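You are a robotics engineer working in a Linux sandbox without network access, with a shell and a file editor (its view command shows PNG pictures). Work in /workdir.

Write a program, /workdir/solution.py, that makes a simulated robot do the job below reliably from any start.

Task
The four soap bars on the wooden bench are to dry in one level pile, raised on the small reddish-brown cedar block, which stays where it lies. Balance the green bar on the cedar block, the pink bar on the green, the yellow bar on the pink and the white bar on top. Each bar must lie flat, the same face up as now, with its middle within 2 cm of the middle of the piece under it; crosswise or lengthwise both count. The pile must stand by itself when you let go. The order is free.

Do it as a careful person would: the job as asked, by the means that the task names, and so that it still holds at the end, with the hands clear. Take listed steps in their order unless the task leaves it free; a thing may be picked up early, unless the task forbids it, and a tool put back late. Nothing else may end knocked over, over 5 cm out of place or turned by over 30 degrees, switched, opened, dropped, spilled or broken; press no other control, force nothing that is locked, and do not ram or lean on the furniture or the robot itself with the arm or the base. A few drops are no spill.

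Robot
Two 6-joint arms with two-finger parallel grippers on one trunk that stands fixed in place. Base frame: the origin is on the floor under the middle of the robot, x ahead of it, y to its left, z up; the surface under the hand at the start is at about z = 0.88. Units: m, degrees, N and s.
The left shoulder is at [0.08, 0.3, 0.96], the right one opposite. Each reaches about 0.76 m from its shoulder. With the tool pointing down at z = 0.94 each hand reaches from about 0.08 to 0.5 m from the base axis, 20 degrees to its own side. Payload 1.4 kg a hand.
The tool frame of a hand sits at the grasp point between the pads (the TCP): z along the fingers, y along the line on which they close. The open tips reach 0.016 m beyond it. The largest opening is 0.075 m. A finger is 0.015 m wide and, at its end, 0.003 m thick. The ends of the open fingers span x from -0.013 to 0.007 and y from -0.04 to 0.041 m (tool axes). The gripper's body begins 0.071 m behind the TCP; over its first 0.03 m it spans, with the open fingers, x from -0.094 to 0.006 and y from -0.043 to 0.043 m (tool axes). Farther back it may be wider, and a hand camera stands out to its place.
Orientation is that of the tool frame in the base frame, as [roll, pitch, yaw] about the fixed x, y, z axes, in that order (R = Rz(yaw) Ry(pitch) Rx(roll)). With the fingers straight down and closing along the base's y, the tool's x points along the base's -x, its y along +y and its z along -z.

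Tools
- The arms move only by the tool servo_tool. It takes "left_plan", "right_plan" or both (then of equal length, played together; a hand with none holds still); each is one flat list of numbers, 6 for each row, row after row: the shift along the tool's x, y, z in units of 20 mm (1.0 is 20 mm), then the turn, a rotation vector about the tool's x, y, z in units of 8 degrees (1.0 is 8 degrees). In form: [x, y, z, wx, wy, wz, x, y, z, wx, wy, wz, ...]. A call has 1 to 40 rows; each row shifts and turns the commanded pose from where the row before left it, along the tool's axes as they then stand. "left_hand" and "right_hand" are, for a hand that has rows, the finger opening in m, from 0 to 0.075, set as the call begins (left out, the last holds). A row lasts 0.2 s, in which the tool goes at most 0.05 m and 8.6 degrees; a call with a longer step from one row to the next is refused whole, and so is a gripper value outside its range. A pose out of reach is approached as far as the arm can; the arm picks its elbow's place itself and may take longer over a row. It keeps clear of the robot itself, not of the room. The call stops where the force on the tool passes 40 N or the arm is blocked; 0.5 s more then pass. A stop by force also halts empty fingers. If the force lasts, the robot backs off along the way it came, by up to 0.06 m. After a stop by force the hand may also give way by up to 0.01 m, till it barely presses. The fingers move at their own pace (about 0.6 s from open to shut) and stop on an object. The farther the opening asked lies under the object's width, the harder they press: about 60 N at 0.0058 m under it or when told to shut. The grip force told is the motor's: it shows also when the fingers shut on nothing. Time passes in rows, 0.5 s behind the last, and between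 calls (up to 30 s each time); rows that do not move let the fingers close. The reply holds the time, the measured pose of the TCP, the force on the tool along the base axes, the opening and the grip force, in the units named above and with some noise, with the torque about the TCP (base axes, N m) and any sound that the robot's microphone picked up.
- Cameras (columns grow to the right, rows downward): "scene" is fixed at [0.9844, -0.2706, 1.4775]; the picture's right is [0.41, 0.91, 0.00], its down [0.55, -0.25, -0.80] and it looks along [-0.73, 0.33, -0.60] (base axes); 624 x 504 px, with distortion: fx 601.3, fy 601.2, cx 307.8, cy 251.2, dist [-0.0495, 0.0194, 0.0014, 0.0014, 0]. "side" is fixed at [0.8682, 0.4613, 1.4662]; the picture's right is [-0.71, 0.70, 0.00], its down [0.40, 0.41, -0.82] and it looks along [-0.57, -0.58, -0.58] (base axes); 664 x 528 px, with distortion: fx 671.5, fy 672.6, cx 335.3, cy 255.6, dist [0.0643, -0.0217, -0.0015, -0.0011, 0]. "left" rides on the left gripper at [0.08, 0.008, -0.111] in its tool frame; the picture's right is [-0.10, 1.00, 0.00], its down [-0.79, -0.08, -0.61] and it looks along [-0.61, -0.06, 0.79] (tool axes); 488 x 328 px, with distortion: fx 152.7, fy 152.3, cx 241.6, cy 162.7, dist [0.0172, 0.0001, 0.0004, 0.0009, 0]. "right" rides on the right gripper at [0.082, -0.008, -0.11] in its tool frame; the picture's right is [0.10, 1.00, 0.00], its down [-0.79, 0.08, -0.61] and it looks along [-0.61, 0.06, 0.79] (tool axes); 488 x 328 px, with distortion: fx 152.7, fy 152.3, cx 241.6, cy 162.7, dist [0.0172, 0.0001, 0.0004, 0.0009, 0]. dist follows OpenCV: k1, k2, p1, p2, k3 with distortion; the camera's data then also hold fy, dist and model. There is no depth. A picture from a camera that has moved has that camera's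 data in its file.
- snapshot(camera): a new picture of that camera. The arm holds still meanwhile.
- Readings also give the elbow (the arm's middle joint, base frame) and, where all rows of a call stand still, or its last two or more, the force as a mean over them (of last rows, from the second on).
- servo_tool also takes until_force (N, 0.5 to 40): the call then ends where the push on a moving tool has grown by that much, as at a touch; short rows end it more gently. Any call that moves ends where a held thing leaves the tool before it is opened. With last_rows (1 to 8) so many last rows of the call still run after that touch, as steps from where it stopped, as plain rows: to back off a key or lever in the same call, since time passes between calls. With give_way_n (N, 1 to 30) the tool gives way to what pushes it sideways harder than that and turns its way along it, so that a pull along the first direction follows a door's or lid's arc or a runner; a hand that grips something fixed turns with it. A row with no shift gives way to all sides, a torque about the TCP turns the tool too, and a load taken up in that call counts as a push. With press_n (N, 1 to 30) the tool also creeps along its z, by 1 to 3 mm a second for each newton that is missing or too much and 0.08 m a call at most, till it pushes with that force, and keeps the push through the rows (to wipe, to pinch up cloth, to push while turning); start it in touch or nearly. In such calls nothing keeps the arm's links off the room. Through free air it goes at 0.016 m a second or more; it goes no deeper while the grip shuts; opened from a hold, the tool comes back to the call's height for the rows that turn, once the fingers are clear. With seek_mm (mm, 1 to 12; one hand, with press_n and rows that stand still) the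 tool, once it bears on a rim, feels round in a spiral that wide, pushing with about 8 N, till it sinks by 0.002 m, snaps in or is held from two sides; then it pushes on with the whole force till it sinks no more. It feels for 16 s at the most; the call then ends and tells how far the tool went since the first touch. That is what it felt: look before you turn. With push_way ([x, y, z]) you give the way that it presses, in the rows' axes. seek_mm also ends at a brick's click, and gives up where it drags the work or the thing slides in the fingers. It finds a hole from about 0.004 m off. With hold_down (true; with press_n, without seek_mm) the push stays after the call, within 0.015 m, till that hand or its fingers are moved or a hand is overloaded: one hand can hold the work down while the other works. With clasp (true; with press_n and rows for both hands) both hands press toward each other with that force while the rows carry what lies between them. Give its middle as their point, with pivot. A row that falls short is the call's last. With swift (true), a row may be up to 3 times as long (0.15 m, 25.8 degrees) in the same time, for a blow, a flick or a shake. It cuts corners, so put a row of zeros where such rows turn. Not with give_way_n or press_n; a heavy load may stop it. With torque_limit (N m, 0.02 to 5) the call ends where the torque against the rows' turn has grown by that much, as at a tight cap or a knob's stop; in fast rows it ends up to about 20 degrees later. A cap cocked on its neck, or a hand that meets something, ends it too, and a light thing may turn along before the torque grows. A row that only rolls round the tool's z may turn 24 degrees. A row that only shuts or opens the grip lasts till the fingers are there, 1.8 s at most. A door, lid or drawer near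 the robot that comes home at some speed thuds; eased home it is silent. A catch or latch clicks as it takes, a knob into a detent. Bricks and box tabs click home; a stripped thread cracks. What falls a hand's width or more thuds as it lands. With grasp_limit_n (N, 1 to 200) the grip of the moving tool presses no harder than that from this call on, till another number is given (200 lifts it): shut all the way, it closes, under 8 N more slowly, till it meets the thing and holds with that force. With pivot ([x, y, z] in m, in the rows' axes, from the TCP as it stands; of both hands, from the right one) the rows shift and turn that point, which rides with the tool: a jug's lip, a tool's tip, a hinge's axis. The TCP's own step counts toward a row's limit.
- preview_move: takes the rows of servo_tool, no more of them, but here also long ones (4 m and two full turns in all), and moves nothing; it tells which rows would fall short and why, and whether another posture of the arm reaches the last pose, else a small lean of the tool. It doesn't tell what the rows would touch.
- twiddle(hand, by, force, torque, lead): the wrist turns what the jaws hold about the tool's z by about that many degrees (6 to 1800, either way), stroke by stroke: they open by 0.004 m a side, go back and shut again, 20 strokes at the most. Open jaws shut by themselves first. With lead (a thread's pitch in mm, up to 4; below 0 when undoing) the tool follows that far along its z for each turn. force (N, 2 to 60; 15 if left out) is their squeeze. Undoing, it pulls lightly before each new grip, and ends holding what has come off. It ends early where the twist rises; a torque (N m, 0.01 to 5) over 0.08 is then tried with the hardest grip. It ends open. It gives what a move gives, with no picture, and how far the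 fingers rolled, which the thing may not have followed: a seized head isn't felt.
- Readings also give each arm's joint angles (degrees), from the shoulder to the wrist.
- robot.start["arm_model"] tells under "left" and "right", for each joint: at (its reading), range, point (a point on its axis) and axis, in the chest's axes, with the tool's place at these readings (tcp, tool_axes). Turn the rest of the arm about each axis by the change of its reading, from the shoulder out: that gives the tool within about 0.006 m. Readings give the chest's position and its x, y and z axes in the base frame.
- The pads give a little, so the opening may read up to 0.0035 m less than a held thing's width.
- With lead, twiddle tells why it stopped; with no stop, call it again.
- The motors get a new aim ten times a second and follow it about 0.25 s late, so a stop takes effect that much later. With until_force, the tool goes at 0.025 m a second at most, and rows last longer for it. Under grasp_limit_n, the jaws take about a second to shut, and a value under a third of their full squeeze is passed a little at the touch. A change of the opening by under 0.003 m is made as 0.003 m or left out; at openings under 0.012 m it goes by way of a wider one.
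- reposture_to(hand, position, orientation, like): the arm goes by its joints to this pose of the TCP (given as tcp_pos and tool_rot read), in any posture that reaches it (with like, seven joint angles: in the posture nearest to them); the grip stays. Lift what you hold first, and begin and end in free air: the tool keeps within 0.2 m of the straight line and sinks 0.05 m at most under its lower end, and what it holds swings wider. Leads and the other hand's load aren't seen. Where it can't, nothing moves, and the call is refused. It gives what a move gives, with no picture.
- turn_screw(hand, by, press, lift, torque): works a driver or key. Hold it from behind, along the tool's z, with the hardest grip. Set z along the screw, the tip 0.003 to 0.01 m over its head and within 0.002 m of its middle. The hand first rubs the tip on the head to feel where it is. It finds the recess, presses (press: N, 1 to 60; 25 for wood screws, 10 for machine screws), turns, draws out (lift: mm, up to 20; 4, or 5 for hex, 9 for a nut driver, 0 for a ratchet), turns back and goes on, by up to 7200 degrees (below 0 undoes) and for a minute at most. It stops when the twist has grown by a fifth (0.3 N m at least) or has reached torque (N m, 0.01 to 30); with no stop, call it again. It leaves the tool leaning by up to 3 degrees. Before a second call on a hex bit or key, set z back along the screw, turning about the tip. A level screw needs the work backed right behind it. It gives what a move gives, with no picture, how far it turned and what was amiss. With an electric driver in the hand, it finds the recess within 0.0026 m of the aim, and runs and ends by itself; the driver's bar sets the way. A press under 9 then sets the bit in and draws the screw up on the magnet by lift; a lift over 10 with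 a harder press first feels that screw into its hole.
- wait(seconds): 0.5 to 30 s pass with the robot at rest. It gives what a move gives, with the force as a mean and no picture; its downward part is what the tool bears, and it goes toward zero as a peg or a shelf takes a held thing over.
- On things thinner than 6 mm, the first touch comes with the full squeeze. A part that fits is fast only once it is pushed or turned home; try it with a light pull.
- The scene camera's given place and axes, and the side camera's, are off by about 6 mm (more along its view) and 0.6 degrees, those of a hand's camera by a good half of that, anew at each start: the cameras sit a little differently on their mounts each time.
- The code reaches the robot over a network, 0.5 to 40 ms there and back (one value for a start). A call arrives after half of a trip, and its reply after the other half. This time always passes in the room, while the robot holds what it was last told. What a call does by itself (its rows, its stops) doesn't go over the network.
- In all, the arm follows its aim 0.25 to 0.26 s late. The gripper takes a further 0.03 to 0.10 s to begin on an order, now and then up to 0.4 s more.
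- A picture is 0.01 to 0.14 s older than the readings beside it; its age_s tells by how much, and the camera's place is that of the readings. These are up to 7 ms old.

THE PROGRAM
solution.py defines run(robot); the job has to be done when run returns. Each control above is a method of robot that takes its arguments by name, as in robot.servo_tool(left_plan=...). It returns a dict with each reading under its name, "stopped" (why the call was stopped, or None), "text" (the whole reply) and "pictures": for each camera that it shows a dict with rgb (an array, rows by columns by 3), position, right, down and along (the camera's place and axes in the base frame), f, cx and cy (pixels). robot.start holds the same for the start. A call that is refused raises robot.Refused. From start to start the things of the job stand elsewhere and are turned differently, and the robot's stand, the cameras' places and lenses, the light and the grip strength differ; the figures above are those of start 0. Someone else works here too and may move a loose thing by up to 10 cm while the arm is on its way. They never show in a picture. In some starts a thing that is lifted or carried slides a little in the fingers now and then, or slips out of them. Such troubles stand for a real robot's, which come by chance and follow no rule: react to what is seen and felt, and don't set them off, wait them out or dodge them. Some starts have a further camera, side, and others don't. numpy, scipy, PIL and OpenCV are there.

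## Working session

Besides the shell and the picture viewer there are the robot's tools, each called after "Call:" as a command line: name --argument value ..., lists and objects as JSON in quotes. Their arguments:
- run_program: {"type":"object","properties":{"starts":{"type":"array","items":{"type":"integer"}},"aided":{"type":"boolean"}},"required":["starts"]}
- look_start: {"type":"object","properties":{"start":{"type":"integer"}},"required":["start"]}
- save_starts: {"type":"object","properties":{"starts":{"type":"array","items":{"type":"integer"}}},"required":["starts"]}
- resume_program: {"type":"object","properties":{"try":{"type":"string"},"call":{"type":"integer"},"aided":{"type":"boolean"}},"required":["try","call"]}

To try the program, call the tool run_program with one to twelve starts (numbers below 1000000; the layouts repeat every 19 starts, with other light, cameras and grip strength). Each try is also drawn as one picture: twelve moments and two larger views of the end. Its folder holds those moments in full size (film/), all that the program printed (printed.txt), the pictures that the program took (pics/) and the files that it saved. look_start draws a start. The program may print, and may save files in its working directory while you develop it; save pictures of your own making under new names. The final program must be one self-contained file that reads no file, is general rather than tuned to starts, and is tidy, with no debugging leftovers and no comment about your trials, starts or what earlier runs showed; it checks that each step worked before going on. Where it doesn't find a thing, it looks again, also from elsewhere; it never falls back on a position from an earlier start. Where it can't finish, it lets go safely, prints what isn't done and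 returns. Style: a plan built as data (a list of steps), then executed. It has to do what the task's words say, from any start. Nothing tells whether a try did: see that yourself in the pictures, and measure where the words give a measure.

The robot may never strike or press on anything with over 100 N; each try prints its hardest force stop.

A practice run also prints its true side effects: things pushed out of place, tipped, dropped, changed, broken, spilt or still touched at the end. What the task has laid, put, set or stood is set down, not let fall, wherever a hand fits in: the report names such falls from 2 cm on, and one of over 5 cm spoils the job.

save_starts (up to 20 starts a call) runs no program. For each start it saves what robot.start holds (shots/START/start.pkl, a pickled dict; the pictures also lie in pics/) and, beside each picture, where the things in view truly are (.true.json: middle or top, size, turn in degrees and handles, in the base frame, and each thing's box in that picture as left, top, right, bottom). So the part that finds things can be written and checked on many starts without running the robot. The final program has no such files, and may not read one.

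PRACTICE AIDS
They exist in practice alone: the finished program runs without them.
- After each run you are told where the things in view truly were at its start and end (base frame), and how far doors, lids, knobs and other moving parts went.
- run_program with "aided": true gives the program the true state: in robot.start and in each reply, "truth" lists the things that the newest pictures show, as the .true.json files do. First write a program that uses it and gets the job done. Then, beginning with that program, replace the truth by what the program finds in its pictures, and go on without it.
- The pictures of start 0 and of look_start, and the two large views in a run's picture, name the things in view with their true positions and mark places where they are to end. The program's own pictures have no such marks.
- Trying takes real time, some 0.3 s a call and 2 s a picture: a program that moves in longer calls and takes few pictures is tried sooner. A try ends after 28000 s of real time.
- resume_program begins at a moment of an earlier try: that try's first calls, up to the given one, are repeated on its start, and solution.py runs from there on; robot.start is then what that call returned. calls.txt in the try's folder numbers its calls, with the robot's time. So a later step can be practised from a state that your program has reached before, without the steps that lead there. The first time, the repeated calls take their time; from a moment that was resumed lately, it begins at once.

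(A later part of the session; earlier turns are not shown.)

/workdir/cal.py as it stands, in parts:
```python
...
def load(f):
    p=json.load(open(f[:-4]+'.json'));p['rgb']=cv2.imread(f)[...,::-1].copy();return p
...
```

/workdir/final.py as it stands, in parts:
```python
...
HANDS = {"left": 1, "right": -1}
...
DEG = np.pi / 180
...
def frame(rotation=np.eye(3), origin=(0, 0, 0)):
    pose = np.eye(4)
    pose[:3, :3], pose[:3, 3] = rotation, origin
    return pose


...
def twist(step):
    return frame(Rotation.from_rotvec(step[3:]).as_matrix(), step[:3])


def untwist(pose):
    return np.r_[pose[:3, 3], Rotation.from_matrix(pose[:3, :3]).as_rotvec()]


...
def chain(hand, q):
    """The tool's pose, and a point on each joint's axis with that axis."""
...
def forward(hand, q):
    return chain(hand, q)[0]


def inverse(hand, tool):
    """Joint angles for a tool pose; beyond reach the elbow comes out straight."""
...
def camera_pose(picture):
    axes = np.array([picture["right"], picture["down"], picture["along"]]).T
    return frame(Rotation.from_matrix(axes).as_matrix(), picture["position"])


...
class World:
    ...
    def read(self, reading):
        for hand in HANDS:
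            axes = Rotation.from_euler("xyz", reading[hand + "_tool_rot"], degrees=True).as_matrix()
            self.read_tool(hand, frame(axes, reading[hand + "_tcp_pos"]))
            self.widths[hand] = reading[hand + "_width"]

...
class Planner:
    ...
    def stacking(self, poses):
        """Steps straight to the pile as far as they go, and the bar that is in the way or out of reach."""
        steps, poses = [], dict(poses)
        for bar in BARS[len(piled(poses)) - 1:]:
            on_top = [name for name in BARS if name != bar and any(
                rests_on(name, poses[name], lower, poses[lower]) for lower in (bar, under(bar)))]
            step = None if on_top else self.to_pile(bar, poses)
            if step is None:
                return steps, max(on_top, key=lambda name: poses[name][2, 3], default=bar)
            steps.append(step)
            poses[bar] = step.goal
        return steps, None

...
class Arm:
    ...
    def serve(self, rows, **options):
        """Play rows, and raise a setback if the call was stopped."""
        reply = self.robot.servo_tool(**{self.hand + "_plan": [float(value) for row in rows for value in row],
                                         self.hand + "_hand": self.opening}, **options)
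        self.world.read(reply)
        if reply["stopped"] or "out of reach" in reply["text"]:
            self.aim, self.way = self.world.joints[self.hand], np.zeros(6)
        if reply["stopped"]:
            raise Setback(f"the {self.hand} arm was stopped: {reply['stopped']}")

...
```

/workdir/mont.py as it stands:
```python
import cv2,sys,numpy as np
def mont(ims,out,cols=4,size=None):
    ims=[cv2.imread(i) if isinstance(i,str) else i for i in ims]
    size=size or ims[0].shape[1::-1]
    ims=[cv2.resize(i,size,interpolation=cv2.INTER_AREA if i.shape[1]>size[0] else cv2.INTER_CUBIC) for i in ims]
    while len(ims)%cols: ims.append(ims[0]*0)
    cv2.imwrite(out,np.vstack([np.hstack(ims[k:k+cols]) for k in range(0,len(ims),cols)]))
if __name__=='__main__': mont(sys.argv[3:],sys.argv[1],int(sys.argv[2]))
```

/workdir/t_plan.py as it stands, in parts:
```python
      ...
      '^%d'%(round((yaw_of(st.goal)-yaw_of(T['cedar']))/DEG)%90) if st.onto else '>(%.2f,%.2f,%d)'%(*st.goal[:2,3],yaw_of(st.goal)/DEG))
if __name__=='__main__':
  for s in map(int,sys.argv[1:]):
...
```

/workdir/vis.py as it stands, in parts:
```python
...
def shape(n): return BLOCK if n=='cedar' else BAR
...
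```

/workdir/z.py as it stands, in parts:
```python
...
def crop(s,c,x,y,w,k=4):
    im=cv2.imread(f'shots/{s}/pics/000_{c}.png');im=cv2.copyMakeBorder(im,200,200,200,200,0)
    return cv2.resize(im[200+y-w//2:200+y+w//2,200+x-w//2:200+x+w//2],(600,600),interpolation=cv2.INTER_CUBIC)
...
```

```bash
cd /workdir; cut -c1-230 runs/006_start0/log.txt | head -118
```

```text
#0 GET_READY
  see v001 scene t=0 c0.66 g1.00 p0.98 y0.97 w0.58 NEW-cedar[450.2 -21.3 888. ] NEW-green[553.  -96.1 893. ] NEW-pink[446.5 241.4 893. ] NEW-yellow[ 399.5 -232.6  893. ] NEW-white[528.7  18.4 893. ]
  see v002 side t=0 c0.89 g1.00 p0.98 y1.00 w0.70 NEW-cedar[456.4 -21.5 888. ] NEW-pink[457.7 239.  893. ] NEW-white[536.1  16.3 893. ]
  go l n=1 by [-20.   0. 100.] err [0.2 0.2 0.8] qerr [  6  14 -30  26   0  -4] F [-0.3  0.2 -2.1]
  go l n=8 by [-51.4 145.1  15. ] err [0.3 0.9 0.4] qerr [ 20 -10   2 -22  16  19] F [3.3 3.2 2.7]
  go r n=1 by [-20.   0. 100.] err [-1.  -0.4  2.5] qerr [-10 -30 -29  49   0   0] F [-0.4 -0.4 -2.4]
  go r n=8 by [ -50.5 -147.    15.1] err [ 0.1  1.2 -1.2] qerr [ 40 -47  65 -48  29  29] F [ 3.  -0.7  1.7]
  see v003 scene t=10 c0.59 g1.00 p0.97 y0.97 w0.57
  see v004 side t=10 c0.93 g1.00 p1.00 y0.97 w0.70
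#6 LOOK_FROM left (0.42, 0.14, -25, 15)
  go l n=19 by [ 183.4 -308.8    7.6] err [-1.  -3.5 -0.8] qerr [-40  32 -30  17  22 -29] F [-8.5  3.3 -5.9]
  see v005 left t=15 c0.75 p1.00 w0.94 dtool [-3.5  1.  -2.8]
#8 LOOK_FROM right (0.42, 0.14, -25, 15)
  go l n=19 by [-179.1  310.6   -4.4] err [-3.2 -0.6 -0.4] qerr [ 33 -91  79 -17  -1  37] F [1.9 0.8 1.8]
  go r n=19 by [183.8 306.8   9.5] err [ 0.8  0.1 -3.3] qerr [-15  71 -30  20 -35 -25] F [-3.2 -1.6 -1.2]
  see v006 right t=25 c0.88 g1.00 y0.93 w0.88 dtool [-8.2 -2.2  3.3] creep 0.6
  state c[455.  -16.2 887.9]/22 g[556.7 -92.9 893. ]/-0 p[457.5 244.4 893. ]/90 y[ 399.6 -226.9  893. ]/-0 w[535.   21.2 893.1]/90
  calib l off [-0.7  0.7 -0.4  1.5 -2.4 -3.5] mount [-0.3  0.4  0. ] play [2.  6.5 4.8 4.  2.  3. ] r off [-0.3  0.5 -1.6  3.2 -1.4 -1.3] mount [-0.1  0.6 -0.9] play [2.  6.5 4.8 4.  2.  3. ]
PLAN wL45> gR25^ pL25^ yR25^ wL30^
#11 TAKE ('white', 'left', Grip(end=180, tilt=45, lean=0, skew=0, along=0, opening=0.075), None)
  go r n=19 by [-176.2 -305.9   -8. ] err [-0.3 -0.5  1.6] qerr [-15  -9 -27  21  -2  -5] F [ 2.2 -1.2  2.3]
  go l n=28 by [ 305.8 -418.8  -50.4] err [ 3.7 -1.8 -0.7] qerr [ -12  107 -175   39  -27   12] F [-11.2   3.2  -2.8]
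  see v007 left t=36 c0.61 g0.86 w0.87 dtool [-3.1  1.2  1.5] creep 1.6
  go l n=1 by [  0.1   0.1 -20.7] err [-2.1 -0.9  2.4] qerr [-15 -37  14  20   1 -48] F [-10.8   3.   -2.4]
  go l n=1 by [ 2.1  0.9 -2.4] err [2.4 0.8 1.4] qerr [ 17  25 -69  18   2  32] F [-2.1 -1.2  1.2]
  go l n=1 by [-2.4 -0.8 -1.4] err [-2.9  0.8 -6.8] qerr [  0  13 109 -23  10   9] F [ 7.8 -1.8  0.6]
  see v008 left t=40 c0.60 w0.41 dtool [-0.7  1.8 -1.1] creep 1.7
  go l n=1 by [ 3.6 -2.4  7.9] err [-3.5  0.8 -8.4] qerr [ -1  31 107 -17  14 -25] F [-2.5  1.1 -1.4]
  go l n=1 by [ 3.5 -0.8  8.4] err [-0.4 -0.4  2.7] qerr [ -8 -40  16   0  -6  23] F [ 4.4 -1.  -1.1]
  go l n=1 by [ 0.4  0.4 -2.7] err [-0.4 -0.3  2.3] qerr [ -5 -25  -2   6  -5 -28] F [ 1.9 -0.6 -0.6]
  see v009 left t=44 c0.50 g0.86 w0.55 dtool [-0.2  1.3  0. ] creep 1.6
  go l n=1 by [ -1.6  -0.  -32. ] err [ 1.  -1.1  6.8] qerr [ -4 -75  10 -36   8 -35] F [-6.2  1.4 -0.3]
  see v010 left t=46 c0.69 w0.39 dtool [-0.2  1.7  0.4] creep 1.6
  go l n=1 by [-0.9 -0.4 -7.2] err [ 1.4 -1.2  7.6] qerr [ -1 -54 -46   8  16 -14] F [-2.1  1.3 -0.2]
  see v011 left t=48 c0.68 w0.39 dtool [-0.3  1.7 -0.4] creep 1.6
  go l n=1 by [-1.  -0.5 -7.2] err [-0.4  0.5 -2.9] qerr [  0   6  46 -35 -13 -21] F [-10.2   2.5  -1.9]
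  see v012 left t=49 w0.32 dtool [-0.2  1.6  0.1] creep 1.5
  jaws 0.0 -> 0.0517 29.7
  see v013 left t=52 c0.50 w0.56 dtool [-0.2  1.5 -0.8] creep 1.4 held [538.7  21.7 894.4] slant 5.4 inhand [-4.2  1.2  7.6]
  go l n=1 by [ 3.  -1.1 37.7] err [-1.5  1.1 -9.5] qerr [ -9  86  11  36 -47  36] F [ 7.1 -1.4 -0.6]
  see v014 left t=55 c0.55 w0.30 dtool [-0.2  1.7 -1.3] creep 1.5 held [540.   23.9 922.3] slant 6.1 inhand [-4.3  1.2  6.7]
#32 PUT ('white', 'left', Grip(end=180, tilt=45, lean=0, skew=0, along=0, opening=0.075), None)
  go l n=1 by [ 1.2 -0.4 36. ] err [-0.8 -0.4  0.1] qerr [ -9  33 -75  78  -8  -3] F [ 6.6 -2.4  0.6]
  go l n=16 by [ -3.4  86.1 -20.3] err [-3.7  2.4 -5.6] qerr [ 38 -30 127 -40 110  37] F [ 2.5  0.4 -2.5]
  see v015 scene t=62 c0.79 g1.00 y0.98 held [544.5 121.7 933.4] slant 3.9 inhand [-5.   1.5  9. ]
  see v016 side t=62 g0.98 p1.00 y0.98 held [545.3 121.1 933.8] slant 5.0 inhand [-5.4  1.4  9. ]
  see v017 left t=62 g0.92 w0.39 dtool [ 1.2 -0.1 -0.7] creep 1.2 held [545.  121.6 932.1] slant 7.9 inhand [-3.8  2.   8.3]
  go l n=1 by [ -3.7  -2.3 -29. ] err [-0.1 -0.8 -1.8] qerr [ -7  30 -14   7   3  -4] F [-4.1  2.8 -2.2]
  go l n=1 by [0.1 0.8 1.8] err [ 0.1  0.6 -1.4] qerr [  6  22 -13  16  -5  -2] F [ 4.3 -1.8 -2.1]
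  go l n=1 by [-0.1 -0.6  1.4] err [-1.1  0.2  0.8] qerr [ -5 -37  47 -29  -4   4] F [ 3.2 -2.4 -1.4]
  see v018 left t=66 g0.93 w0.41 dtool [-0.7  0.1  0.2] creep 1.2 held [539.4 119.9 902. ] slant 3.1 inhand [-3.   2.1  9.2]
  go l n=1 by [ -1.2   0.6 -10.9] err [ 1.7 -0.8  2.9] qerr [  4 -20  -3 -43   6  -8] F [-2.8  2.4  1.4]
  see v019 left t=69 g0.93 w0.42 dtool [-0.8  0.2  1.2] creep 1.0 held [539.3 120.1 895.5] slant 1.2 inhand [-3.4  2.2  9. ]
  go l n=1 by [-0.8  0.4 -6.4] err [ 3.  -1.2  6.8] qerr [ -6 -49 -22 -48 -30  -4] F [-3.2  2.   3.1]
  see v020 left t=70 g0.93 w0.41 dtool [-0.7  0.2 -0.1] creep 0.6 held [540.8 119.6 895.9] slant 1.7 inhand [-3.4  2.3  8.9]
  go l n=1 by [-1.2  0.6 -9.9] err [ 4.8 -1.  10.1] qerr [ 12 -72 -41 -57  -3  10] F [-3.8  0.7  5.2]
  see v021 left t=71 g0.93 w0.34 dtool [-0.9 -0.2  0. ] creep 1.0 held [543.2 119.  896.6] slant 2.7 inhand [-3.6  2.3  8.4]
  jaws 0.075 -> 0.0745 0.0
  go l n=1 by [ 3.4 -1.7 50. ] err [ 2.3 -0.8  3.7] qerr [  2 -15  -8 -66  -8 -13] F [ 3.3  0.2 -1.2]
  see v022 left t=75 g0.93 w0.99 dtool [-1.8 -0.7 -2.6] creep 1.2
  see v023 scene t=75 c0.72 g1.00 y1.00 w0.76
  see v024 side t=75 g0.97 p1.00 y0.97 w0.73
  state c[455.7 -17.7 887.9]/22 g[557.4 -94.3 892.9]/-0 p[458.2 243.4 893. ]/90 y[ 400.5 -228.5  893. ]/-0 w[542.  118.4 893.2]/-179
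  calib l off [-0.5  1.2 -1.7  3.1 -2.  -3.5] mount [-1.1  0.4  1.5] play [1.1 8.  6.4 4.4 1.9 0.9] r off [-0.5  0.5 -1.6  3.2 -1.4 -1.6] mount [-0.2  0.6 -1. ] play [2.  6.5 4.8 4.  2.  3. ]
#52 TAKE ('green', 'right', Grip(end=0, tilt=25, lean=0, skew=0, along=0.0, opening=0.075), 'cedar')
  go l n=25 by [-303.   335.6   53.5] err [ 0.  -0.2  3.2] qerr [-35 -46 -34  25 -58 -67] F [2.7 1.  2. ]
  go r n=26 by [320.  356.3 -50.6] err [ 1.   0.5 -2. ] qerr [ -2   0  51 -70  -3  14] F [-6.1 -3.2 -1.5]
  see v025 right t=88 g1.00 w0.89 dtool [-1.4 -1.8 -0.9] creep 0.7
  go r n=1 by [ -0.8   0.7 -17.2] err [-0.  -0.8  2. ] qerr [ -9 -10 -26  34  -2  11] F [-1.1 -0.3  1.1]
  go r n=1 by [ 0.   0.8 -2. ] err [-1.9 -1.6 -7.1] qerr [ -5  32  80 -20   8  -5] F [ 1.3  0.3 -0.5]
  go r n=1 by [1.9 1.6 7.1] err [-2.2 -1.3  0.9] qerr [ -1 -48  59  13   2 -27] F [ 1.3  0.5 -1.2]
  see v026 right t=91 g1.00 w0.89 dtool [-1.5 -0.7 -0.5] creep 0.6
  go r n=1 by [  1.    0.4 -30.5] err [2.9 2.5 7.9] qerr [ 11 -34 -89   4  -3   0] F [-3.8 -2.   0.5]
  see v027 right t=93 g1.00 w0.77 dtool [-0.9 -0.5  0.8] creep 0.6
  go r n=1 by [-2.1 -2.1 -8.7] err [ 1.9 -0.   3.6] qerr [ -4 -11 -49   8  13  -1] F [2.5 0.4 2.1]
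  see v028 right t=95 g1.00 w0.72 dtool [-1.1  0.6  0.2] creep 1.0
  go r n=1 by [-0.8 -0.8 -3.7] err [1.6 0.2 4. ] qerr [ -6 -23 -35  -1  -9 -23] F [5.5 2.6 3.9]
  see v029 right t=96 g1.00 w0.77 dtool [-1.   0.5 -0.5] creep 0.8
  jaws 0.0 -> 0.0517 29.8
  see v030 right t=99 g0.85 w0.62 dtool [-0.5  0.  -0.6] creep 0.6 held [556.5 -98.  892.6] slant 0.8 inhand [-0.1 -2.4 13.9]
  go r n=1 by [ 2.4  1.1 38.1] err [ -2.7  -3.6 -12.1] qerr [-25 112  22  63 -13 -43] F [ 7.4  4.4 -0.8]
  see v031 right t=100 g0.95 w0.85 dtool [-1.9  0.6 -1.2] creep 1.0 held [ 555.2 -100.1  917.3] slant 2.0 inhand [-0.5 -2.9 14.3]
#69 PUT ('green', 'right', Grip(end=0, tilt=25, lean=0, skew=0, along=0.0, opening=0.075), 'cedar')
  go r n=1 by [ 0.7  0.3 18.6] err [-1.3  0.  -1. ] qerr [  4  36 -56  72 -15 -37] F [ 4.1  2.3 -0.4]
  go r n=9 by [-99.5  79.3   1.1] err [-4.9 -2.1 -0. ] qerr [ 23 -39  36  91  16 -28] F [ 5.7  3.7 -0.1]
  see v032 scene t=104 c0.29 g0.81 p1.00 y0.98 w0.68 held [446.6 -23.5 934.3] slant 1.9 inhand [ 0.8 -3.  13.3]
  see v033 side t=104 c0.48 g0.91 p1.00 w0.78 held [447.5 -23.8 934.8] slant 3.1 inhand [ 0.6 -3.1 13.4]
  see v034 right t=104 g0.95 p0.86 dtool [-1.7 -0.4  0.7] creep 1.4 held [446.6 -23.7 935.3] slant 2.1 inhand [-0.2 -3.  14. ]
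  go r n=1 by [  6.9   6.1 -17.2] err [ 2.4  0.  -2.2] qerr [ -7  50 -26 -26  28  -6] F [-7.1 -5.8 -2.7]
  go r n=1 by [-2.4 -0.   2.2] err [-0.2  0.6 -2.3] qerr [  4  37 -13   5 -11  -1] F [ 4.8  3.6 -1.2]
  go r n=1 by [ 0.2 -0.6  2.3] err [-1.  -0.5 -0.1] qerr [  2 -27  45 -17   1   3] F [ 4.7  3.5 -0.8]
  see v035 right t=109 g0.95 p0.80 dtool [-1.5 -0.1  0. ] creep 1.2 held [451.1 -18.2 918. ] slant 1.2 inhand [-0.4 -3.  14.1]
  go r n=1 by [ -0.7  -0.5 -11. ] err [ 0.2 -0.   1.4] qerr [ -1 -18  -1   0   3   5] F [-0.4 -1.4  1.2]
  see v036 right t=111 g0.95 p0.91 dtool [-0.9 -0.2  0.8] creep 1.3 held [449.7 -19.1 909.1] slant 0.2 inhand [-0.5 -3.1 14.1]
  jaws 0.075 -> 0.0749 0.1
  go r n=1 by [ 1.1  0.9 50.1] err [1.3 0.3 2.5] qerr [  1  -8 -32   1  23   0] F [ 1.8  1.2 -2.1]
  see v037 right t=115 g1.00 p0.87 w0.93 dtool [-1.5 -0.4 -0.7] creep 1.0
  see v038 scene t=115 g0.97 p1.00 y0.98 w0.68
  see v039 side t=115 g0.98 p1.00 y0.79 w0.78
  state c[452.9 -18.1 887.9]/22 g[450.6 -19.7 908.7]/22 p[456.5 243.  893. ]/90 y[ 397.5 -228.7  893.1]/-0 w[540.  117.8 893.3]/-180
  calib l off [-0.7  0.8 -1.1  2.9 -2.  -3.4] mount [-1.3  0.4  1.3] play [1.1 8.  6.4 4.4 1.9 0.9] r off [-0.7  0.  -1.   4.7 -1.7 -1.6] mount [0.2 1.6 1.9] play [2.  8.  3.7 3.1 1.6 3. ]
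#85 TAKE ('pink', 'left', Grip(end=180, tilt=25, lean=0, skew=0, along=0.0, opening=0.075), 'green')
  go r n=26 by [-209.  -430.9   28.2] err [ 1.6 -1.8  3.3] qerr [ -3 -44 -30 -36   2 -24] F [ 3.7 -0.8  1.6]
  go l n=18 by [ 226.2 -196.8  -51.4] err [ 6.   1.1 -0.6] qerr [  29   91 -104  -28   22   19] F [-0.2  1.7  0.5]
  see v040 left t=130 g0.94 p0.97 w0.72 dtool [-2.4 -0.1 -1.5] creep 1.3
  go l n=1 by [ -4.   -0.4 -18. ] err [-5.8 -1.  -2.6] qerr [-12  -5  58  63  13 -34] F [2.2 1.5 1.6]
  go l n=1 by [5.8 1.  2.6] err [-2.   0.9 -2.5] qerr [ 9 10 37  9 -4 15] F [-4.1 -0.8 -1.5]
  go l n=1 by [ 2.  -0.9  2.5] err [2.1 0.9 2.9] qerr [ 10 -38  -5 -33 -11  22] F [ 3.8  0.3 -0.3]
  see v041 left t=133 p0.95 dtool [-0.4  0.  -0.5] creep 1.0 NO-green
  go l n=1 by [ -4.9  -0.6 -32.4] err [-1.3  0.2  1.1] qerr [  4 -12  -6  45   5  13] F [-4.6  0.3 -2.4]
  see v042 left t=136 p0.89 dtool [-0.5  1.1  1.5] creep 1.3 NO-green
  go l n=1 by [ 1.6 -1.1 -2.5] err [-0.9  0.6  1.1] qerr [  8  -5 -19  53   0  37] F [-5.2 -1.1 -0.3]
  see v043 left t=137 p0.91 dtool [-0.2  0.8  0.1] creep 1.1 NO-green
  jaws 0.0 -> 0.0517 30.6
  see v044 left t=140 p0.81 dtool [-0.6  1.1 -0.3] creep 1.4 NO-green held [458.2 244.7 893.4] slant 0.6 inhand [-1.8  1.9 11.1]
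  go l n=1 by [ 3.8 -0.2 38.1] err [0.9 0.6 0.4] qerr [ -7   2 -14  -8 -38  -5] F [ 3.7 -0.1  0. ]
  see v045 left t=142 p0.95 dtool [-0.7  1.  -0.9] creep 1.0 NO-green held [463.5 246.  930.9] slant 5.4 inhand [-1.7  2.2 11.5]
#100 PUT ('pink', 'left', Grip(end=180, tilt=25, lean=0, skew=0, along=0.0, opening=0.075), 'green')
```

```bash
cd /workdir; cat > crop.py <<'E'
import sys,glob,cv2,numpy as np
from mont import mont
# usage: crop.py run cols n1 n2 ...
run=sys.argv[1];ims=[]
for n in sys.argv[3:]:
    f=glob.glob(f'{run}/v{int(n):03d}_*.jpg')[0];im=cv2.imread(f)
    im=im[0:460,160:816] if im.shape[0]==656 else cv2.resize(im,(656,460),interpolation=cv2.INTER_AREA)
    im=np.ascontiguousarray(im);cv2.putText(im,f.split('/')[-1],(5,20),0,.6,(255,255,0),2);ims.append(im)
mont(ims,'m.png',int(sys.argv[2]))
E
python3 crop.py runs/006_start0 3 8 11 14 19 35 41
python3 - <<'E'
exec(open('/workdir/final.py').read())
import pickle
np.set_printoptions(precision=2,suppress=True,linewidth=200)
s,c=pickle.load(open('/workdir/runs/006_start0/rec.pkl','rb'))
def tool(r,h): return frame(Rotation.from_euler('xyz',r[h+'_tool_rot'],degrees=True).as_matrix(),r[h+'_tcp_pos'])
last=s;k=0
M={h:inv(tool(s,h))@camera_pose(s['pictures'][h]) for h in HANDS}
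for n,a,r in c:
    if n!='snapshot': last=r
    elif a['camera'] in HANDS:
        h=a['camera'];d=untwist(inv(tool(last,h))@camera_pose(r['pictures'][h])@inv(M[h]));k+=1
        if k%3==0: print(h,d[:3]*1e3,d[3:]/DEG)
E
```

```text
left [ 1.24 -0.41 -0.87] [-0.13 -0.04 -0.04]
left [ 1.26 -0.37 -0.87] [-0.01 -0.04 -0.03]
left [ 1.01 -0.14 -0.94] [-0.12 -0.11 -0.05]
left [ 1.    0.34 -0.61] [-0.07  0.   -0.08]
left [ 0.91 -0.05 -0.4 ] [-0.09 -0.04 -0.04]
right [ 0.63 -0.13 -0.04] [-0.03  0.01 -0.03]
right [0.71 0.07 0.29] [ 0.03 -0.07 -0.04]
right [ 1.16  0.2  -0.75] [-0.02  0.    0.  ]
right [ 0.91  0.2  -0.42] [ 0.03 -0.05 -0.01]
left [ 0.97 -0.62 -0.59] [-0.07 -0.03 -0.  ]
left [ 0.81 -0.49 -0.28] [-0.11 -0.04 -0.03]
```

View /workdir/m.png

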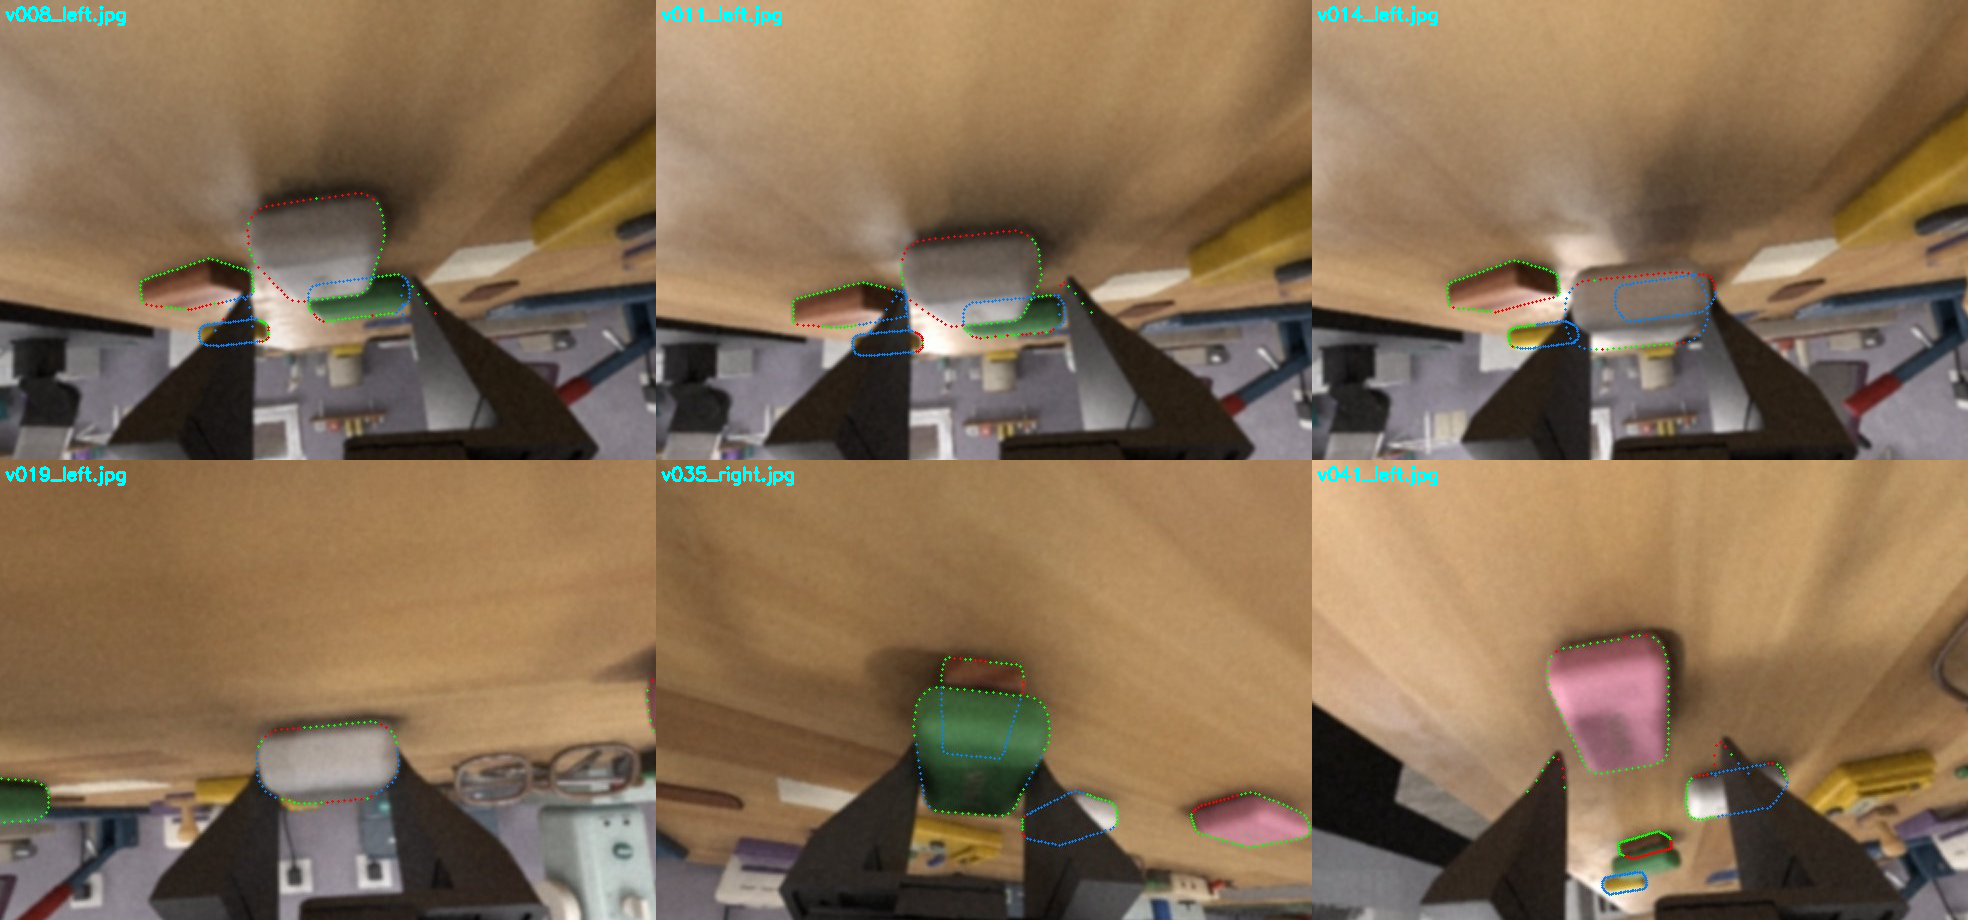

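```bash
cd /workdir; cat > joints.py <<'E'
exec(open('/workdir/final.py').read())
import pickle,sys
np.set_printoptions(precision=2,suppress=True,linewidth=200)
def tool(r,h): return frame(Rotation.from_euler('xyz',r[h+'_tool_rot'],degrees=True).as_matrix(),r[h+'_tcp_pos'])
def series(run):
    s,c=pickle.load(open(run+'/rec.pkl','rb'))
    aim={h:tool(s,h) for h in HANDS};out={h:[] for h in HANDS};q={h:inverse(h,aim[h]) for h in HANDS}
    for i,(n,a,r) in enumerate(c):
        if n!='servo_tool': continue
        h='left' if 'left_plan' in a else 'right';A=[inverse(h,aim[h])]
        for row in np.reshape(a[h+'_plan'],(-1,6)):
            aim[h]=aim[h]@twist(row*np.repeat((.02,8*DEG),3));A.append(inverse(h,aim[h]))
        m=inverse(h,tool(r,h));out[h].append((i,np.array(A)/DEG,q[h]/DEG,m/DEG,r));q[h]=m
        if r['stopped'] or 'out of reach' in r['text']: aim[h]=tool(r,h)
    return out
if __name__=='__main__':
    for h,L in series(sys.argv[1]).items():
        for i,A,q0,q1,r in L[3:28]:
            print(h[0],'%3d n%2d'%(i,len(A)-1),' | '.join('%6.2f %6.2f %5.2f'%(A[-1,j]-A[0,j],q1[j]-q0[j],A[-1,j]-q1[j]) for j in range(4)))
E
python3 joints.py runs/006_start0
```

```text
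l   8 n20  65.47  65.40  0.07 | -41.55 -41.16 -0.10 |  46.25  46.08  0.26 |  -9.73  -9.11 -0.44
l  12 n29 -61.94 -61.66 -0.21 |  65.57  65.34  0.13 | -64.40 -65.19  1.05 |  -8.84  -8.45 -0.84
l  14 n 3   0.14  -0.01 -0.06 |   2.65   2.21  0.57 |  -1.33  -0.44  0.17 |   1.46   0.86 -0.23
l  15 n 2   0.55   0.32  0.17 |   0.37   0.62  0.32 |  -0.14  -0.83  0.86 |  -0.80  -0.02 -1.01
l  16 n 2  -0.40  -0.17 -0.06 |  -1.55  -0.12 -1.11 |   1.65   1.78  0.72 |  -0.18  -0.41 -0.78
l  18 n 2  -0.01  -0.02 -0.05 |   1.12   0.00  0.01 |  -1.10   0.17 -0.54 |   0.78  -0.17  0.17
l  19 n 3   0.03  -0.07  0.05 |  -1.43  -0.72 -0.71 |  -1.00  -0.91 -0.63 |   0.17   0.17  0.16
l  20 n 2   0.15   0.02  0.17 |   1.11   0.15  0.26 |  -0.16  -0.17 -0.61 |  -0.03   0.06  0.07
l  22 n 6  -0.14   0.04 -0.01 |   3.51   2.76  1.01 |   0.04   0.14 -0.71 |   0.01  -0.44  0.52
l  24 n 2  -0.02   0.01 -0.04 |  -0.02   0.19  0.80 |   0.21  -0.35 -0.15 |  -0.18   0.26  0.08
l  26 n 2  -0.00  -0.00 -0.04 |   0.51   0.57  0.74 |   0.53   1.00 -0.61 |  -0.19  -0.54  0.43
l  28 n 5   0.00  -0.02 -0.01 |   0.00   0.49  0.25 |   0.00  -0.75  0.14 |   0.00   0.22  0.21
l  30 n 5   0.14   0.07  0.05 |  -4.98  -3.65 -1.09 |   0.06   0.91 -0.72 |  -0.27  -0.13  0.07
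l  32 n 5   0.16   0.08  0.14 |  -4.20  -3.87 -1.42 |   0.58  -0.17  0.03 |  -0.27   0.52 -0.71
l  33 n24  -5.26  -4.88 -0.24 | -27.26 -27.56 -1.12 |  58.12  58.11  0.05 | -58.25 -57.71 -1.26
l  37 n 5  -0.26  -0.33 -0.17 |   6.62   5.09  0.41 |  -5.37  -4.50 -0.83 |   7.83   6.95 -0.38
l  38 n 2   0.20   0.13 -0.09 |  -1.83  -0.08 -1.34 |   1.29   0.01  0.45 |  -0.58   0.09 -1.05
l  39 n 2  -0.11  -0.11 -0.10 |  -0.22  -0.59 -0.97 |   0.13   0.60 -0.03 |  -0.37  -0.45 -0.97
l  41 n 8  -0.08   0.00 -0.18 |   2.86   0.91  0.98 |   0.35   0.33 -0.00 |  -0.14  -0.58 -0.54
l  43 n 2  -0.03  -0.13 -0.08 |   0.42   0.13  1.27 |   0.28   0.09  0.19 |  -0.59  -0.64 -0.49
l  45 n 2  -0.12   0.06 -0.26 |   0.63   0.40  1.50 |  -0.08  -0.28  0.38 |  -0.55  -0.63 -0.40
l  47 n 5   0.00  -0.14 -0.13 |   0.00   0.29  1.20 |   0.00   0.15  0.23 |   0.00  -0.40 -0.00
l  48 n 8  -0.02   0.02 -0.17 |  -8.02  -5.99 -0.82 |  -0.26  -0.08  0.05 |  -0.96  -0.66 -0.31
l  52 n26  66.51  65.94  0.41 | -35.97 -36.43 -0.36 |  10.54  10.20  0.39 |  61.59  60.95  0.33
l  86 n37 -42.70 -42.19 -0.11 |  38.81  38.12  0.33 | -28.14 -27.91  0.15 |  -2.41  -1.81 -0.27
r  11 n20 -63.93 -63.68 -0.30 | -41.55 -40.35 -0.49 |  47.13  45.89  0.69 | -11.44 -10.43 -0.81
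r  53 n27  64.86  64.44  0.12 |  61.29  59.99  0.80 | -61.99 -60.52 -0.78 | -10.46 -11.16 -0.11
r  55 n 3   0.20   0.10  0.21 |   1.73   1.62  0.91 |   0.36   0.10 -0.52 |   0.56   0.15  0.30
r  56 n 2   0.09   0.05  0.26 |   0.10   0.43  0.58 |   1.22   1.06 -0.36 |  -0.75  -0.54  0.08
r  57 n 3   0.05   0.04  0.27 |  -1.62  -0.81 -0.23 |  -1.09  -0.21 -1.24 |   1.00   0.32  0.76
r  59 n 6   0.02   0.13  0.15 |   4.35   3.19  0.93 |   0.02  -0.87 -0.35 |  -1.44  -0.73  0.04
r  61 n 3  -0.33  -0.11 -0.07 |   0.09   0.33  0.69 |   0.93   0.44  0.14 |   0.15  -0.11  0.31
r  63 n 2  -0.09  -0.08 -0.08 |  -0.06  -0.19  0.82 |   0.16   0.30 -0.01 |  -0.25  -0.21  0.27
r  65 n 5   0.00   0.07 -0.15 |   0.00   0.22  0.60 |   0.00  -0.35  0.35 |   0.00   0.41 -0.14
r  67 n 5   0.12  -0.20  0.17 |  -4.99  -3.27 -1.12 |  -0.09   0.48 -0.23 |   0.29   0.52 -0.37
r  69 n 3   0.09   0.13  0.13 |  -2.23  -1.99 -1.36 |   0.56  -0.00  0.34 |   0.31   0.41 -0.46
r  70 n10  13.57  13.40  0.30 | -14.38 -14.77 -0.96 |  23.43  23.79 -0.03 |  -9.43  -9.07 -0.82
r  74 n 4  -0.17  -0.05  0.18 |   4.88   3.57  0.35 |  -1.95  -1.34 -0.64 |  -1.09  -1.35 -0.56
r  75 n 2   0.19   0.11  0.26 |  -1.82  -0.13 -1.34 |   0.88   0.13  0.11 |   0.93   0.31  0.06
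r  76 n 2  -0.16  -0.01  0.11 |  -0.37  -0.65 -1.07 |   0.13   0.58 -0.34 |  -0.31  -0.22 -0.04
r  78 n 8   0.09   0.05  0.15 |   2.77   0.90  0.80 |   0.49   0.48 -0.33 |  -0.40  -0.23 -0.20
r  80 n 5   0.00  -0.03  0.18 |   0.00  -0.02  0.82 |   0.00   0.04 -0.37 |   0.00  -0.24  0.04
r  81 n 7  -0.04   0.01  0.12 |  -8.16  -6.35 -0.99 |   0.03  -0.32 -0.02 |  -0.24   0.01 -0.21
r  85 n27 -77.69 -77.46 -0.11 | -41.50 -41.94 -0.55 |  35.91  35.60  0.28 |  20.33  19.70  0.42
```

```bash
cd /workdir; python3 - <<'E'
s=open('joints.py').read()
s=s.replace("def series","def rq(r,h):\n    a=np.array(r[h+'_joint angles']);return np.array([-a[0],a[1],a[3],a[4],90-a[5],-a[6]])*DEG\ndef series")
s=s.replace("m=inverse(h,tool(r,h));out","m=rq(r,h);out")
open('joints.py','w').write(s)
E
python3 joints.py runs/006_start0; python3 - <<'E'
import sys;sys.argv=['']
sys.path.insert(0,'/workdir')
from joints import *
s,c=pickle.load(open('/workdir/runs/006_start0/rec.pkl','rb'))
for h in HANDS:
    D=[];E=[];C=[];last=s
    for n,a,r in c:
        if n!='snapshot':
            last=r;D.append((inverse(h,tool(r,h))-rq(r,h))/DEG);E.append(untwist(inv(forward(h,rq(r,h)))@tool(r,h))*[1e3,1e3,1e3,57,57,57])
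        elif a['camera']==h: C.append((inv(forward(h,rq(last,h)))@camera_pose(r['pictures'][h]))[:3,3]*1e3)
    print(h,np.mean(D,0),np.std(D,0),np.mean(E,0),np.std(E,0),np.mean(C,0),np.std(C,0))
    print((inv(forward(h,rq(s,h)))@camera_pose(s['pictures'][h]))[:3,3]*1e3,untwist(inv(forward(h,rq(s,h)))@tool(s,h))*1e3)
E
```

```text
l   8 n20  65.47  65.30  0.12 | -41.55 -41.10 -0.09 |  46.25  46.10  0.17 |  -9.73  -9.10 -0.44
l  12 n29 -61.94 -61.60 -0.22 |  65.57  65.30  0.19 | -64.40 -65.20  0.97 |  -8.84  -8.60 -0.68
l  14 n 3   0.14   0.00 -0.08 |   2.65   2.20  0.64 |  -1.33  -0.40  0.04 |   1.46   0.90 -0.12
l  15 n 2   0.55   0.30  0.17 |   0.37   0.60  0.40 |  -0.14  -0.80  0.70 |  -0.80   0.00 -0.92
l  16 n 2  -0.40  -0.20 -0.03 |  -1.55  -0.10 -1.05 |   1.65   1.70  0.65 |  -0.18  -0.40 -0.70
l  18 n 2  -0.01   0.00 -0.04 |   1.12  -0.10  0.17 |  -1.10   0.20 -0.64 |   0.78  -0.20  0.28
l  19 n 3   0.03   0.00 -0.01 |  -1.43  -0.50 -0.76 |  -1.00  -1.10 -0.54 |   0.17   0.40  0.05
l  20 n 2   0.15   0.00  0.13 |   1.11   0.00  0.35 |  -0.16   0.00 -0.70 |  -0.03  -0.10  0.12
l  22 n 6  -0.14   0.00 -0.01 |   3.51   3.00  0.86 |   0.04  -0.20 -0.46 |   0.01  -0.20  0.33
l  24 n 2  -0.02   0.00 -0.03 |  -0.02   0.00  0.84 |   0.21   0.00 -0.25 |  -0.18  -0.10  0.25
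l  26 n 2  -0.00   0.00 -0.03 |   0.51   0.60  0.75 |   0.53   0.90 -0.62 |  -0.19  -0.30  0.36
l  28 n 5   0.00   0.00 -0.03 |   0.00   0.50  0.25 |   0.00  -0.70  0.08 |   0.00   0.10  0.26
l  30 n 5   0.14   0.10  0.00 |  -4.98  -3.50 -1.23 |   0.06   0.60 -0.46 |  -0.27   0.10 -0.11
l  32 n 5   0.16   0.00  0.17 |  -4.20  -4.10 -1.34 |   0.58   0.30 -0.19 |  -0.27   0.20 -0.58
l  33 n24  -5.26  -4.90 -0.19 | -27.26 -27.50 -1.10 |  58.12  58.00 -0.06 | -58.25 -57.70 -1.13
l  37 n 5  -0.26  -0.30 -0.15 |   6.62   5.10  0.42 |  -5.37  -4.60 -0.83 |   7.83   7.10 -0.40
l  38 n 2   0.20   0.10 -0.05 |  -1.83  -0.10 -1.30 |   1.29   0.00  0.45 |  -0.58   0.10 -1.08
l  39 n 2  -0.11  -0.10 -0.06 |  -0.22  -0.60 -0.92 |   0.13   0.60 -0.02 |  -0.37  -0.40 -1.05
l  41 n 8  -0.08   0.00 -0.15 |   2.86   0.90  1.03 |   0.35   0.40 -0.06 |  -0.14  -0.60 -0.59
l  43 n 2  -0.03  -0.10 -0.07 |   0.42   0.20  1.26 |   0.28  -0.10  0.32 |  -0.59  -0.60 -0.58
l  45 n 2  -0.12   0.10 -0.29 |   0.63   0.40  1.48 |  -0.08  -0.10  0.34 |  -0.55  -0.80 -0.33
l  47 n 5   0.00  -0.20 -0.09 |   0.00   0.30  1.18 |   0.00   0.00  0.34 |   0.00  -0.20 -0.13
l  48 n 8  -0.02   0.00 -0.11 |  -8.02  -6.00 -0.84 |  -0.26   0.10 -0.02 |  -0.96  -0.90 -0.19
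l  52 n26  66.51  66.00  0.40 | -35.97 -36.50 -0.31 |  10.54  10.20  0.31 |  61.59  61.10  0.29
l  86 n37 -42.70 -42.20 -0.10 |  38.81  38.10  0.40 | -28.14 -27.90  0.07 |  -2.41  -1.90 -0.21
r  11 n20 -63.93  63.60 -79.97 | -41.55 -40.40 -0.49 |  47.13  46.00  0.60 | -11.44 -10.50 -0.81
r  53 n27  64.86 -64.40 49.28 |  61.29  59.90  0.90 | -61.99 -60.40 -0.99 | -10.46 -11.30  0.03
r  55 n 3   0.20  -0.10 49.58 |   1.73   1.80  0.83 |   0.36  -0.20 -0.43 |   0.56   0.40  0.19
r  56 n 2   0.09   0.00 49.67 |   0.10   0.40  0.54 |   1.22   1.10 -0.30 |  -0.75  -0.60  0.04
r  57 n 3   0.05   0.00 49.72 |  -1.62  -0.80 -0.29 |  -1.09  -0.30 -1.09 |   1.00   0.30  0.73
r  59 n 6   0.02  -0.20 49.94 |   4.35   3.10  0.96 |   0.02  -0.60 -0.48 |  -1.44  -0.80  0.09
r  61 n 3  -0.33   0.10 49.51 |   0.09   0.40  0.65 |   0.93   0.20  0.25 |   0.15   0.00  0.24
r  63 n 2  -0.09   0.10 49.32 |  -0.06  -0.20  0.79 |   0.16   0.40  0.01 |  -0.25  -0.30  0.30
r  65 n 5   0.00  -0.10 49.42 |   0.00   0.20  0.59 |   0.00  -0.40  0.41 |   0.00   0.50 -0.20
r  67 n 5   0.12   0.20 49.34 |  -4.99  -3.30 -1.10 |  -0.09   0.60 -0.28 |   0.29   0.40 -0.31
r  69 n 3   0.09  -0.10 49.53 |  -2.23  -1.90 -1.42 |   0.56  -0.10  0.37 |   0.31   0.60 -0.59
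r  70 n10  13.57 -13.40 76.50 | -14.38 -14.90 -0.90 |  23.43  23.80 -0.00 |  -9.43  -9.20 -0.82
r  74 n 4  -0.17   0.10 76.23 |   4.88   3.60  0.38 |  -1.95  -1.30 -0.65 |  -1.09  -1.30 -0.61
r  75 n 2   0.19  -0.20 76.62 |  -1.82  -0.20 -1.24 |   0.88   0.20  0.03 |   0.93   0.20  0.12
r  76 n 2  -0.16   0.10 76.36 |  -0.37  -0.60 -1.01 |   0.13   0.50 -0.34 |  -0.31  -0.20  0.01
r  78 n 8   0.09  -0.10 76.54 |   2.77   1.00  0.76 |   0.49   0.40 -0.25 |  -0.40  -0.10 -0.29
r  80 n 5   0.00   0.00 76.54 |   0.00   0.00  0.76 |   0.00   0.10 -0.35 |   0.00  -0.30  0.01
r  81 n 7  -0.04   0.00 76.50 |  -8.16  -6.40 -1.00 |   0.03  -0.30 -0.02 |  -0.24   0.00 -0.22
r  85 n27 -77.69  77.50 -78.69 | -41.50 -42.00 -0.51 |  35.91  35.60  0.29 |  20.33  19.70  0.41
left [-0.01  0.02 -0.02  0.02 -0.01  0.  ] [0.04 0.06 0.08 0.08 0.05 0.04] [-0.   -0.01  0.04  0.    0.    0.01] [0.25 0.21 0.22 0.05 0.05 0.04] [  81.38    8.1  -110.07] [0.37 0.33 0.71]
[  79.96    8.47 -109.9 ] [-0.5   0.23 -0.28 -1.71 -1.77 -1.76]
right [-32.98   0.    -0.02   0.01   7.75  13.2 ] [64.21  0.05  0.06  0.06  8.55 17.95] [144.11  -8.54 -61.43  15.78  -0.01  45.35] [ 83.95 319.91  34.18  19.08   0.05  44.19] [ 128.21  412.95 -142.99] [73.31 65.81 41.71]
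[  82.2   -11.42 -108.08] [  0.15  -1.06   0.19 -10.44   0.03  -1.75]
```

```bash
cd /workdir; sed -i "s/;return np.array(\[-a\[0\],a\[1\],a\[3\],a\[4\],90-a\[5\],-a\[6\]\])\*DEG/;return inverse(h,tool(r,h))/" joints.py; python3 - <<'E'
import sys;sys.argv=['']
sys.path.insert(0,'/workdir')
from joints import *
for h,L in series('/workdir/runs/006_start0').items():
    X=[];Y=[]
    for i,A,q0,q1,r in L:
        T,p,ax=chain(h,q1*DEG);F=np.array(r[h+'_wrist_force']);M=np.array(r[h+'_ft_torque'])
        tau=-(np.cross(ax,T[:3,3]-p)@F+ax@M);X.append(A[-1]-q1);Y.append(tau)
        if 12<=i<=32 or 53<=i<=69: print(h[0],i,'el %.0f'%q1[2],' | '.join('%6.2f %5.2f %5.2f'%(q1[j]-q0[j],X[-1][j],tau[j]) for j in range(1,4)))
    X=np.array(X);Y=np.array(Y)
    print([ (round(np.polyfit(X[:,j],Y[:,j],1)[0],2),round(np.corrcoef(X[:,j],Y[:,j])[0,1],2)) for j in range(6)])
E
```

```text
l 12 el 48  65.34  0.13 -1.47 | -65.19  1.05 -2.95 |  -8.45 -0.84 -2.60
l 14 el 48   2.21  0.57 -1.39 |  -0.44  0.17 -2.77 |   0.86 -0.23 -2.42
l 15 el 47   0.62  0.32  0.57 |  -0.83  0.86  0.07 |  -0.02 -1.01 -0.27
l 16 el 49  -0.12 -1.11  0.51 |   1.78  0.72  1.70 |  -0.41 -0.78  1.68
l 18 el 49   0.00  0.01 -0.78 |   0.17 -0.54 -0.94 |  -0.17  0.17 -0.63
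l 19 el 48  -0.72 -0.71 -0.55 |  -0.91 -0.63  0.42 |   0.17  0.16  0.80
l 20 el 48   0.15  0.26 -0.31 |  -0.17 -0.61  0.15 |   0.06  0.07  0.35
l 22 el 48   2.76  1.01 -0.47 |   0.14 -0.71 -1.39 |  -0.44  0.52 -1.38
l 24 el 48   0.19  0.80 -0.25 |  -0.35 -0.15 -0.59 |   0.26  0.08 -0.57
l 26 el 49   0.57  0.74 -1.57 |   1.00 -0.61 -2.78 |  -0.54  0.43 -2.34
l 28 el 48   0.49  0.25  1.35 |  -0.75  0.14  1.88 |   0.22  0.21  1.36
l 30 el 49  -3.65 -1.09 -0.13 |   0.91 -0.72  1.18 |  -0.13  0.07  1.45
l 32 el 49  -3.87 -1.42  0.22 |  -0.17  0.03  1.37 |   0.52 -0.71  1.46
[(np.float64(0.25), np.float64(0.05)), (np.float64(0.22), np.float64(0.21)), (np.float64(0.8), np.float64(0.27)), (np.float64(-0.36), np.float64(-0.14)), (np.float64(-0.01), np.float64(-0.02)), (np.float64(0.22), np.float64(0.36))]
r 53 el 53  59.99  0.80 -0.90 | -60.52 -0.78 -1.92 | -11.16 -0.11 -1.74
r 55 el 53   1.62  0.91  0.55 |   0.10 -0.52  0.14 |   0.15  0.30 -0.16
r 56 el 54   0.43  0.58 -0.25 |   1.06 -0.36  0.09 |  -0.54  0.08  0.23
r 57 el 54  -0.81 -0.23 -0.61 |  -0.21 -1.24 -0.12 |   0.32  0.76  0.20
r 59 el 53   3.19  0.93  0.03 |  -0.87 -0.35 -0.82 |  -0.73  0.04 -0.98
r 61 el 53   0.33  0.69  1.14 |   0.44  0.14  1.14 |  -0.11  0.31  0.63
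r 63 el 54  -0.19  0.82  2.25 |   0.30 -0.01  2.52 |  -0.21  0.27  1.57
r 65 el 53   0.22  0.60  1.47 |  -0.35  0.35  1.10 |   0.41 -0.14  0.40
r 67 el 54  -3.27 -1.12 -0.13 |   0.48 -0.23  1.60 |   0.52 -0.37  1.95
r 69 el 54  -1.99 -1.36 -0.10 |  -0.00  0.34  0.86 |   0.41 -0.46  1.09
[(np.float64(0.53), np.float64(0.44)), (np.float64(0.35), np.float64(0.35)), (np.float64(1.8), np.float64(0.6)), (np.float64(-0.11), np.float64(-0.04)), (np.float64(-0.05), np.float64(-0.09)), (np.float64(0.03), np.float64(0.04))]
```

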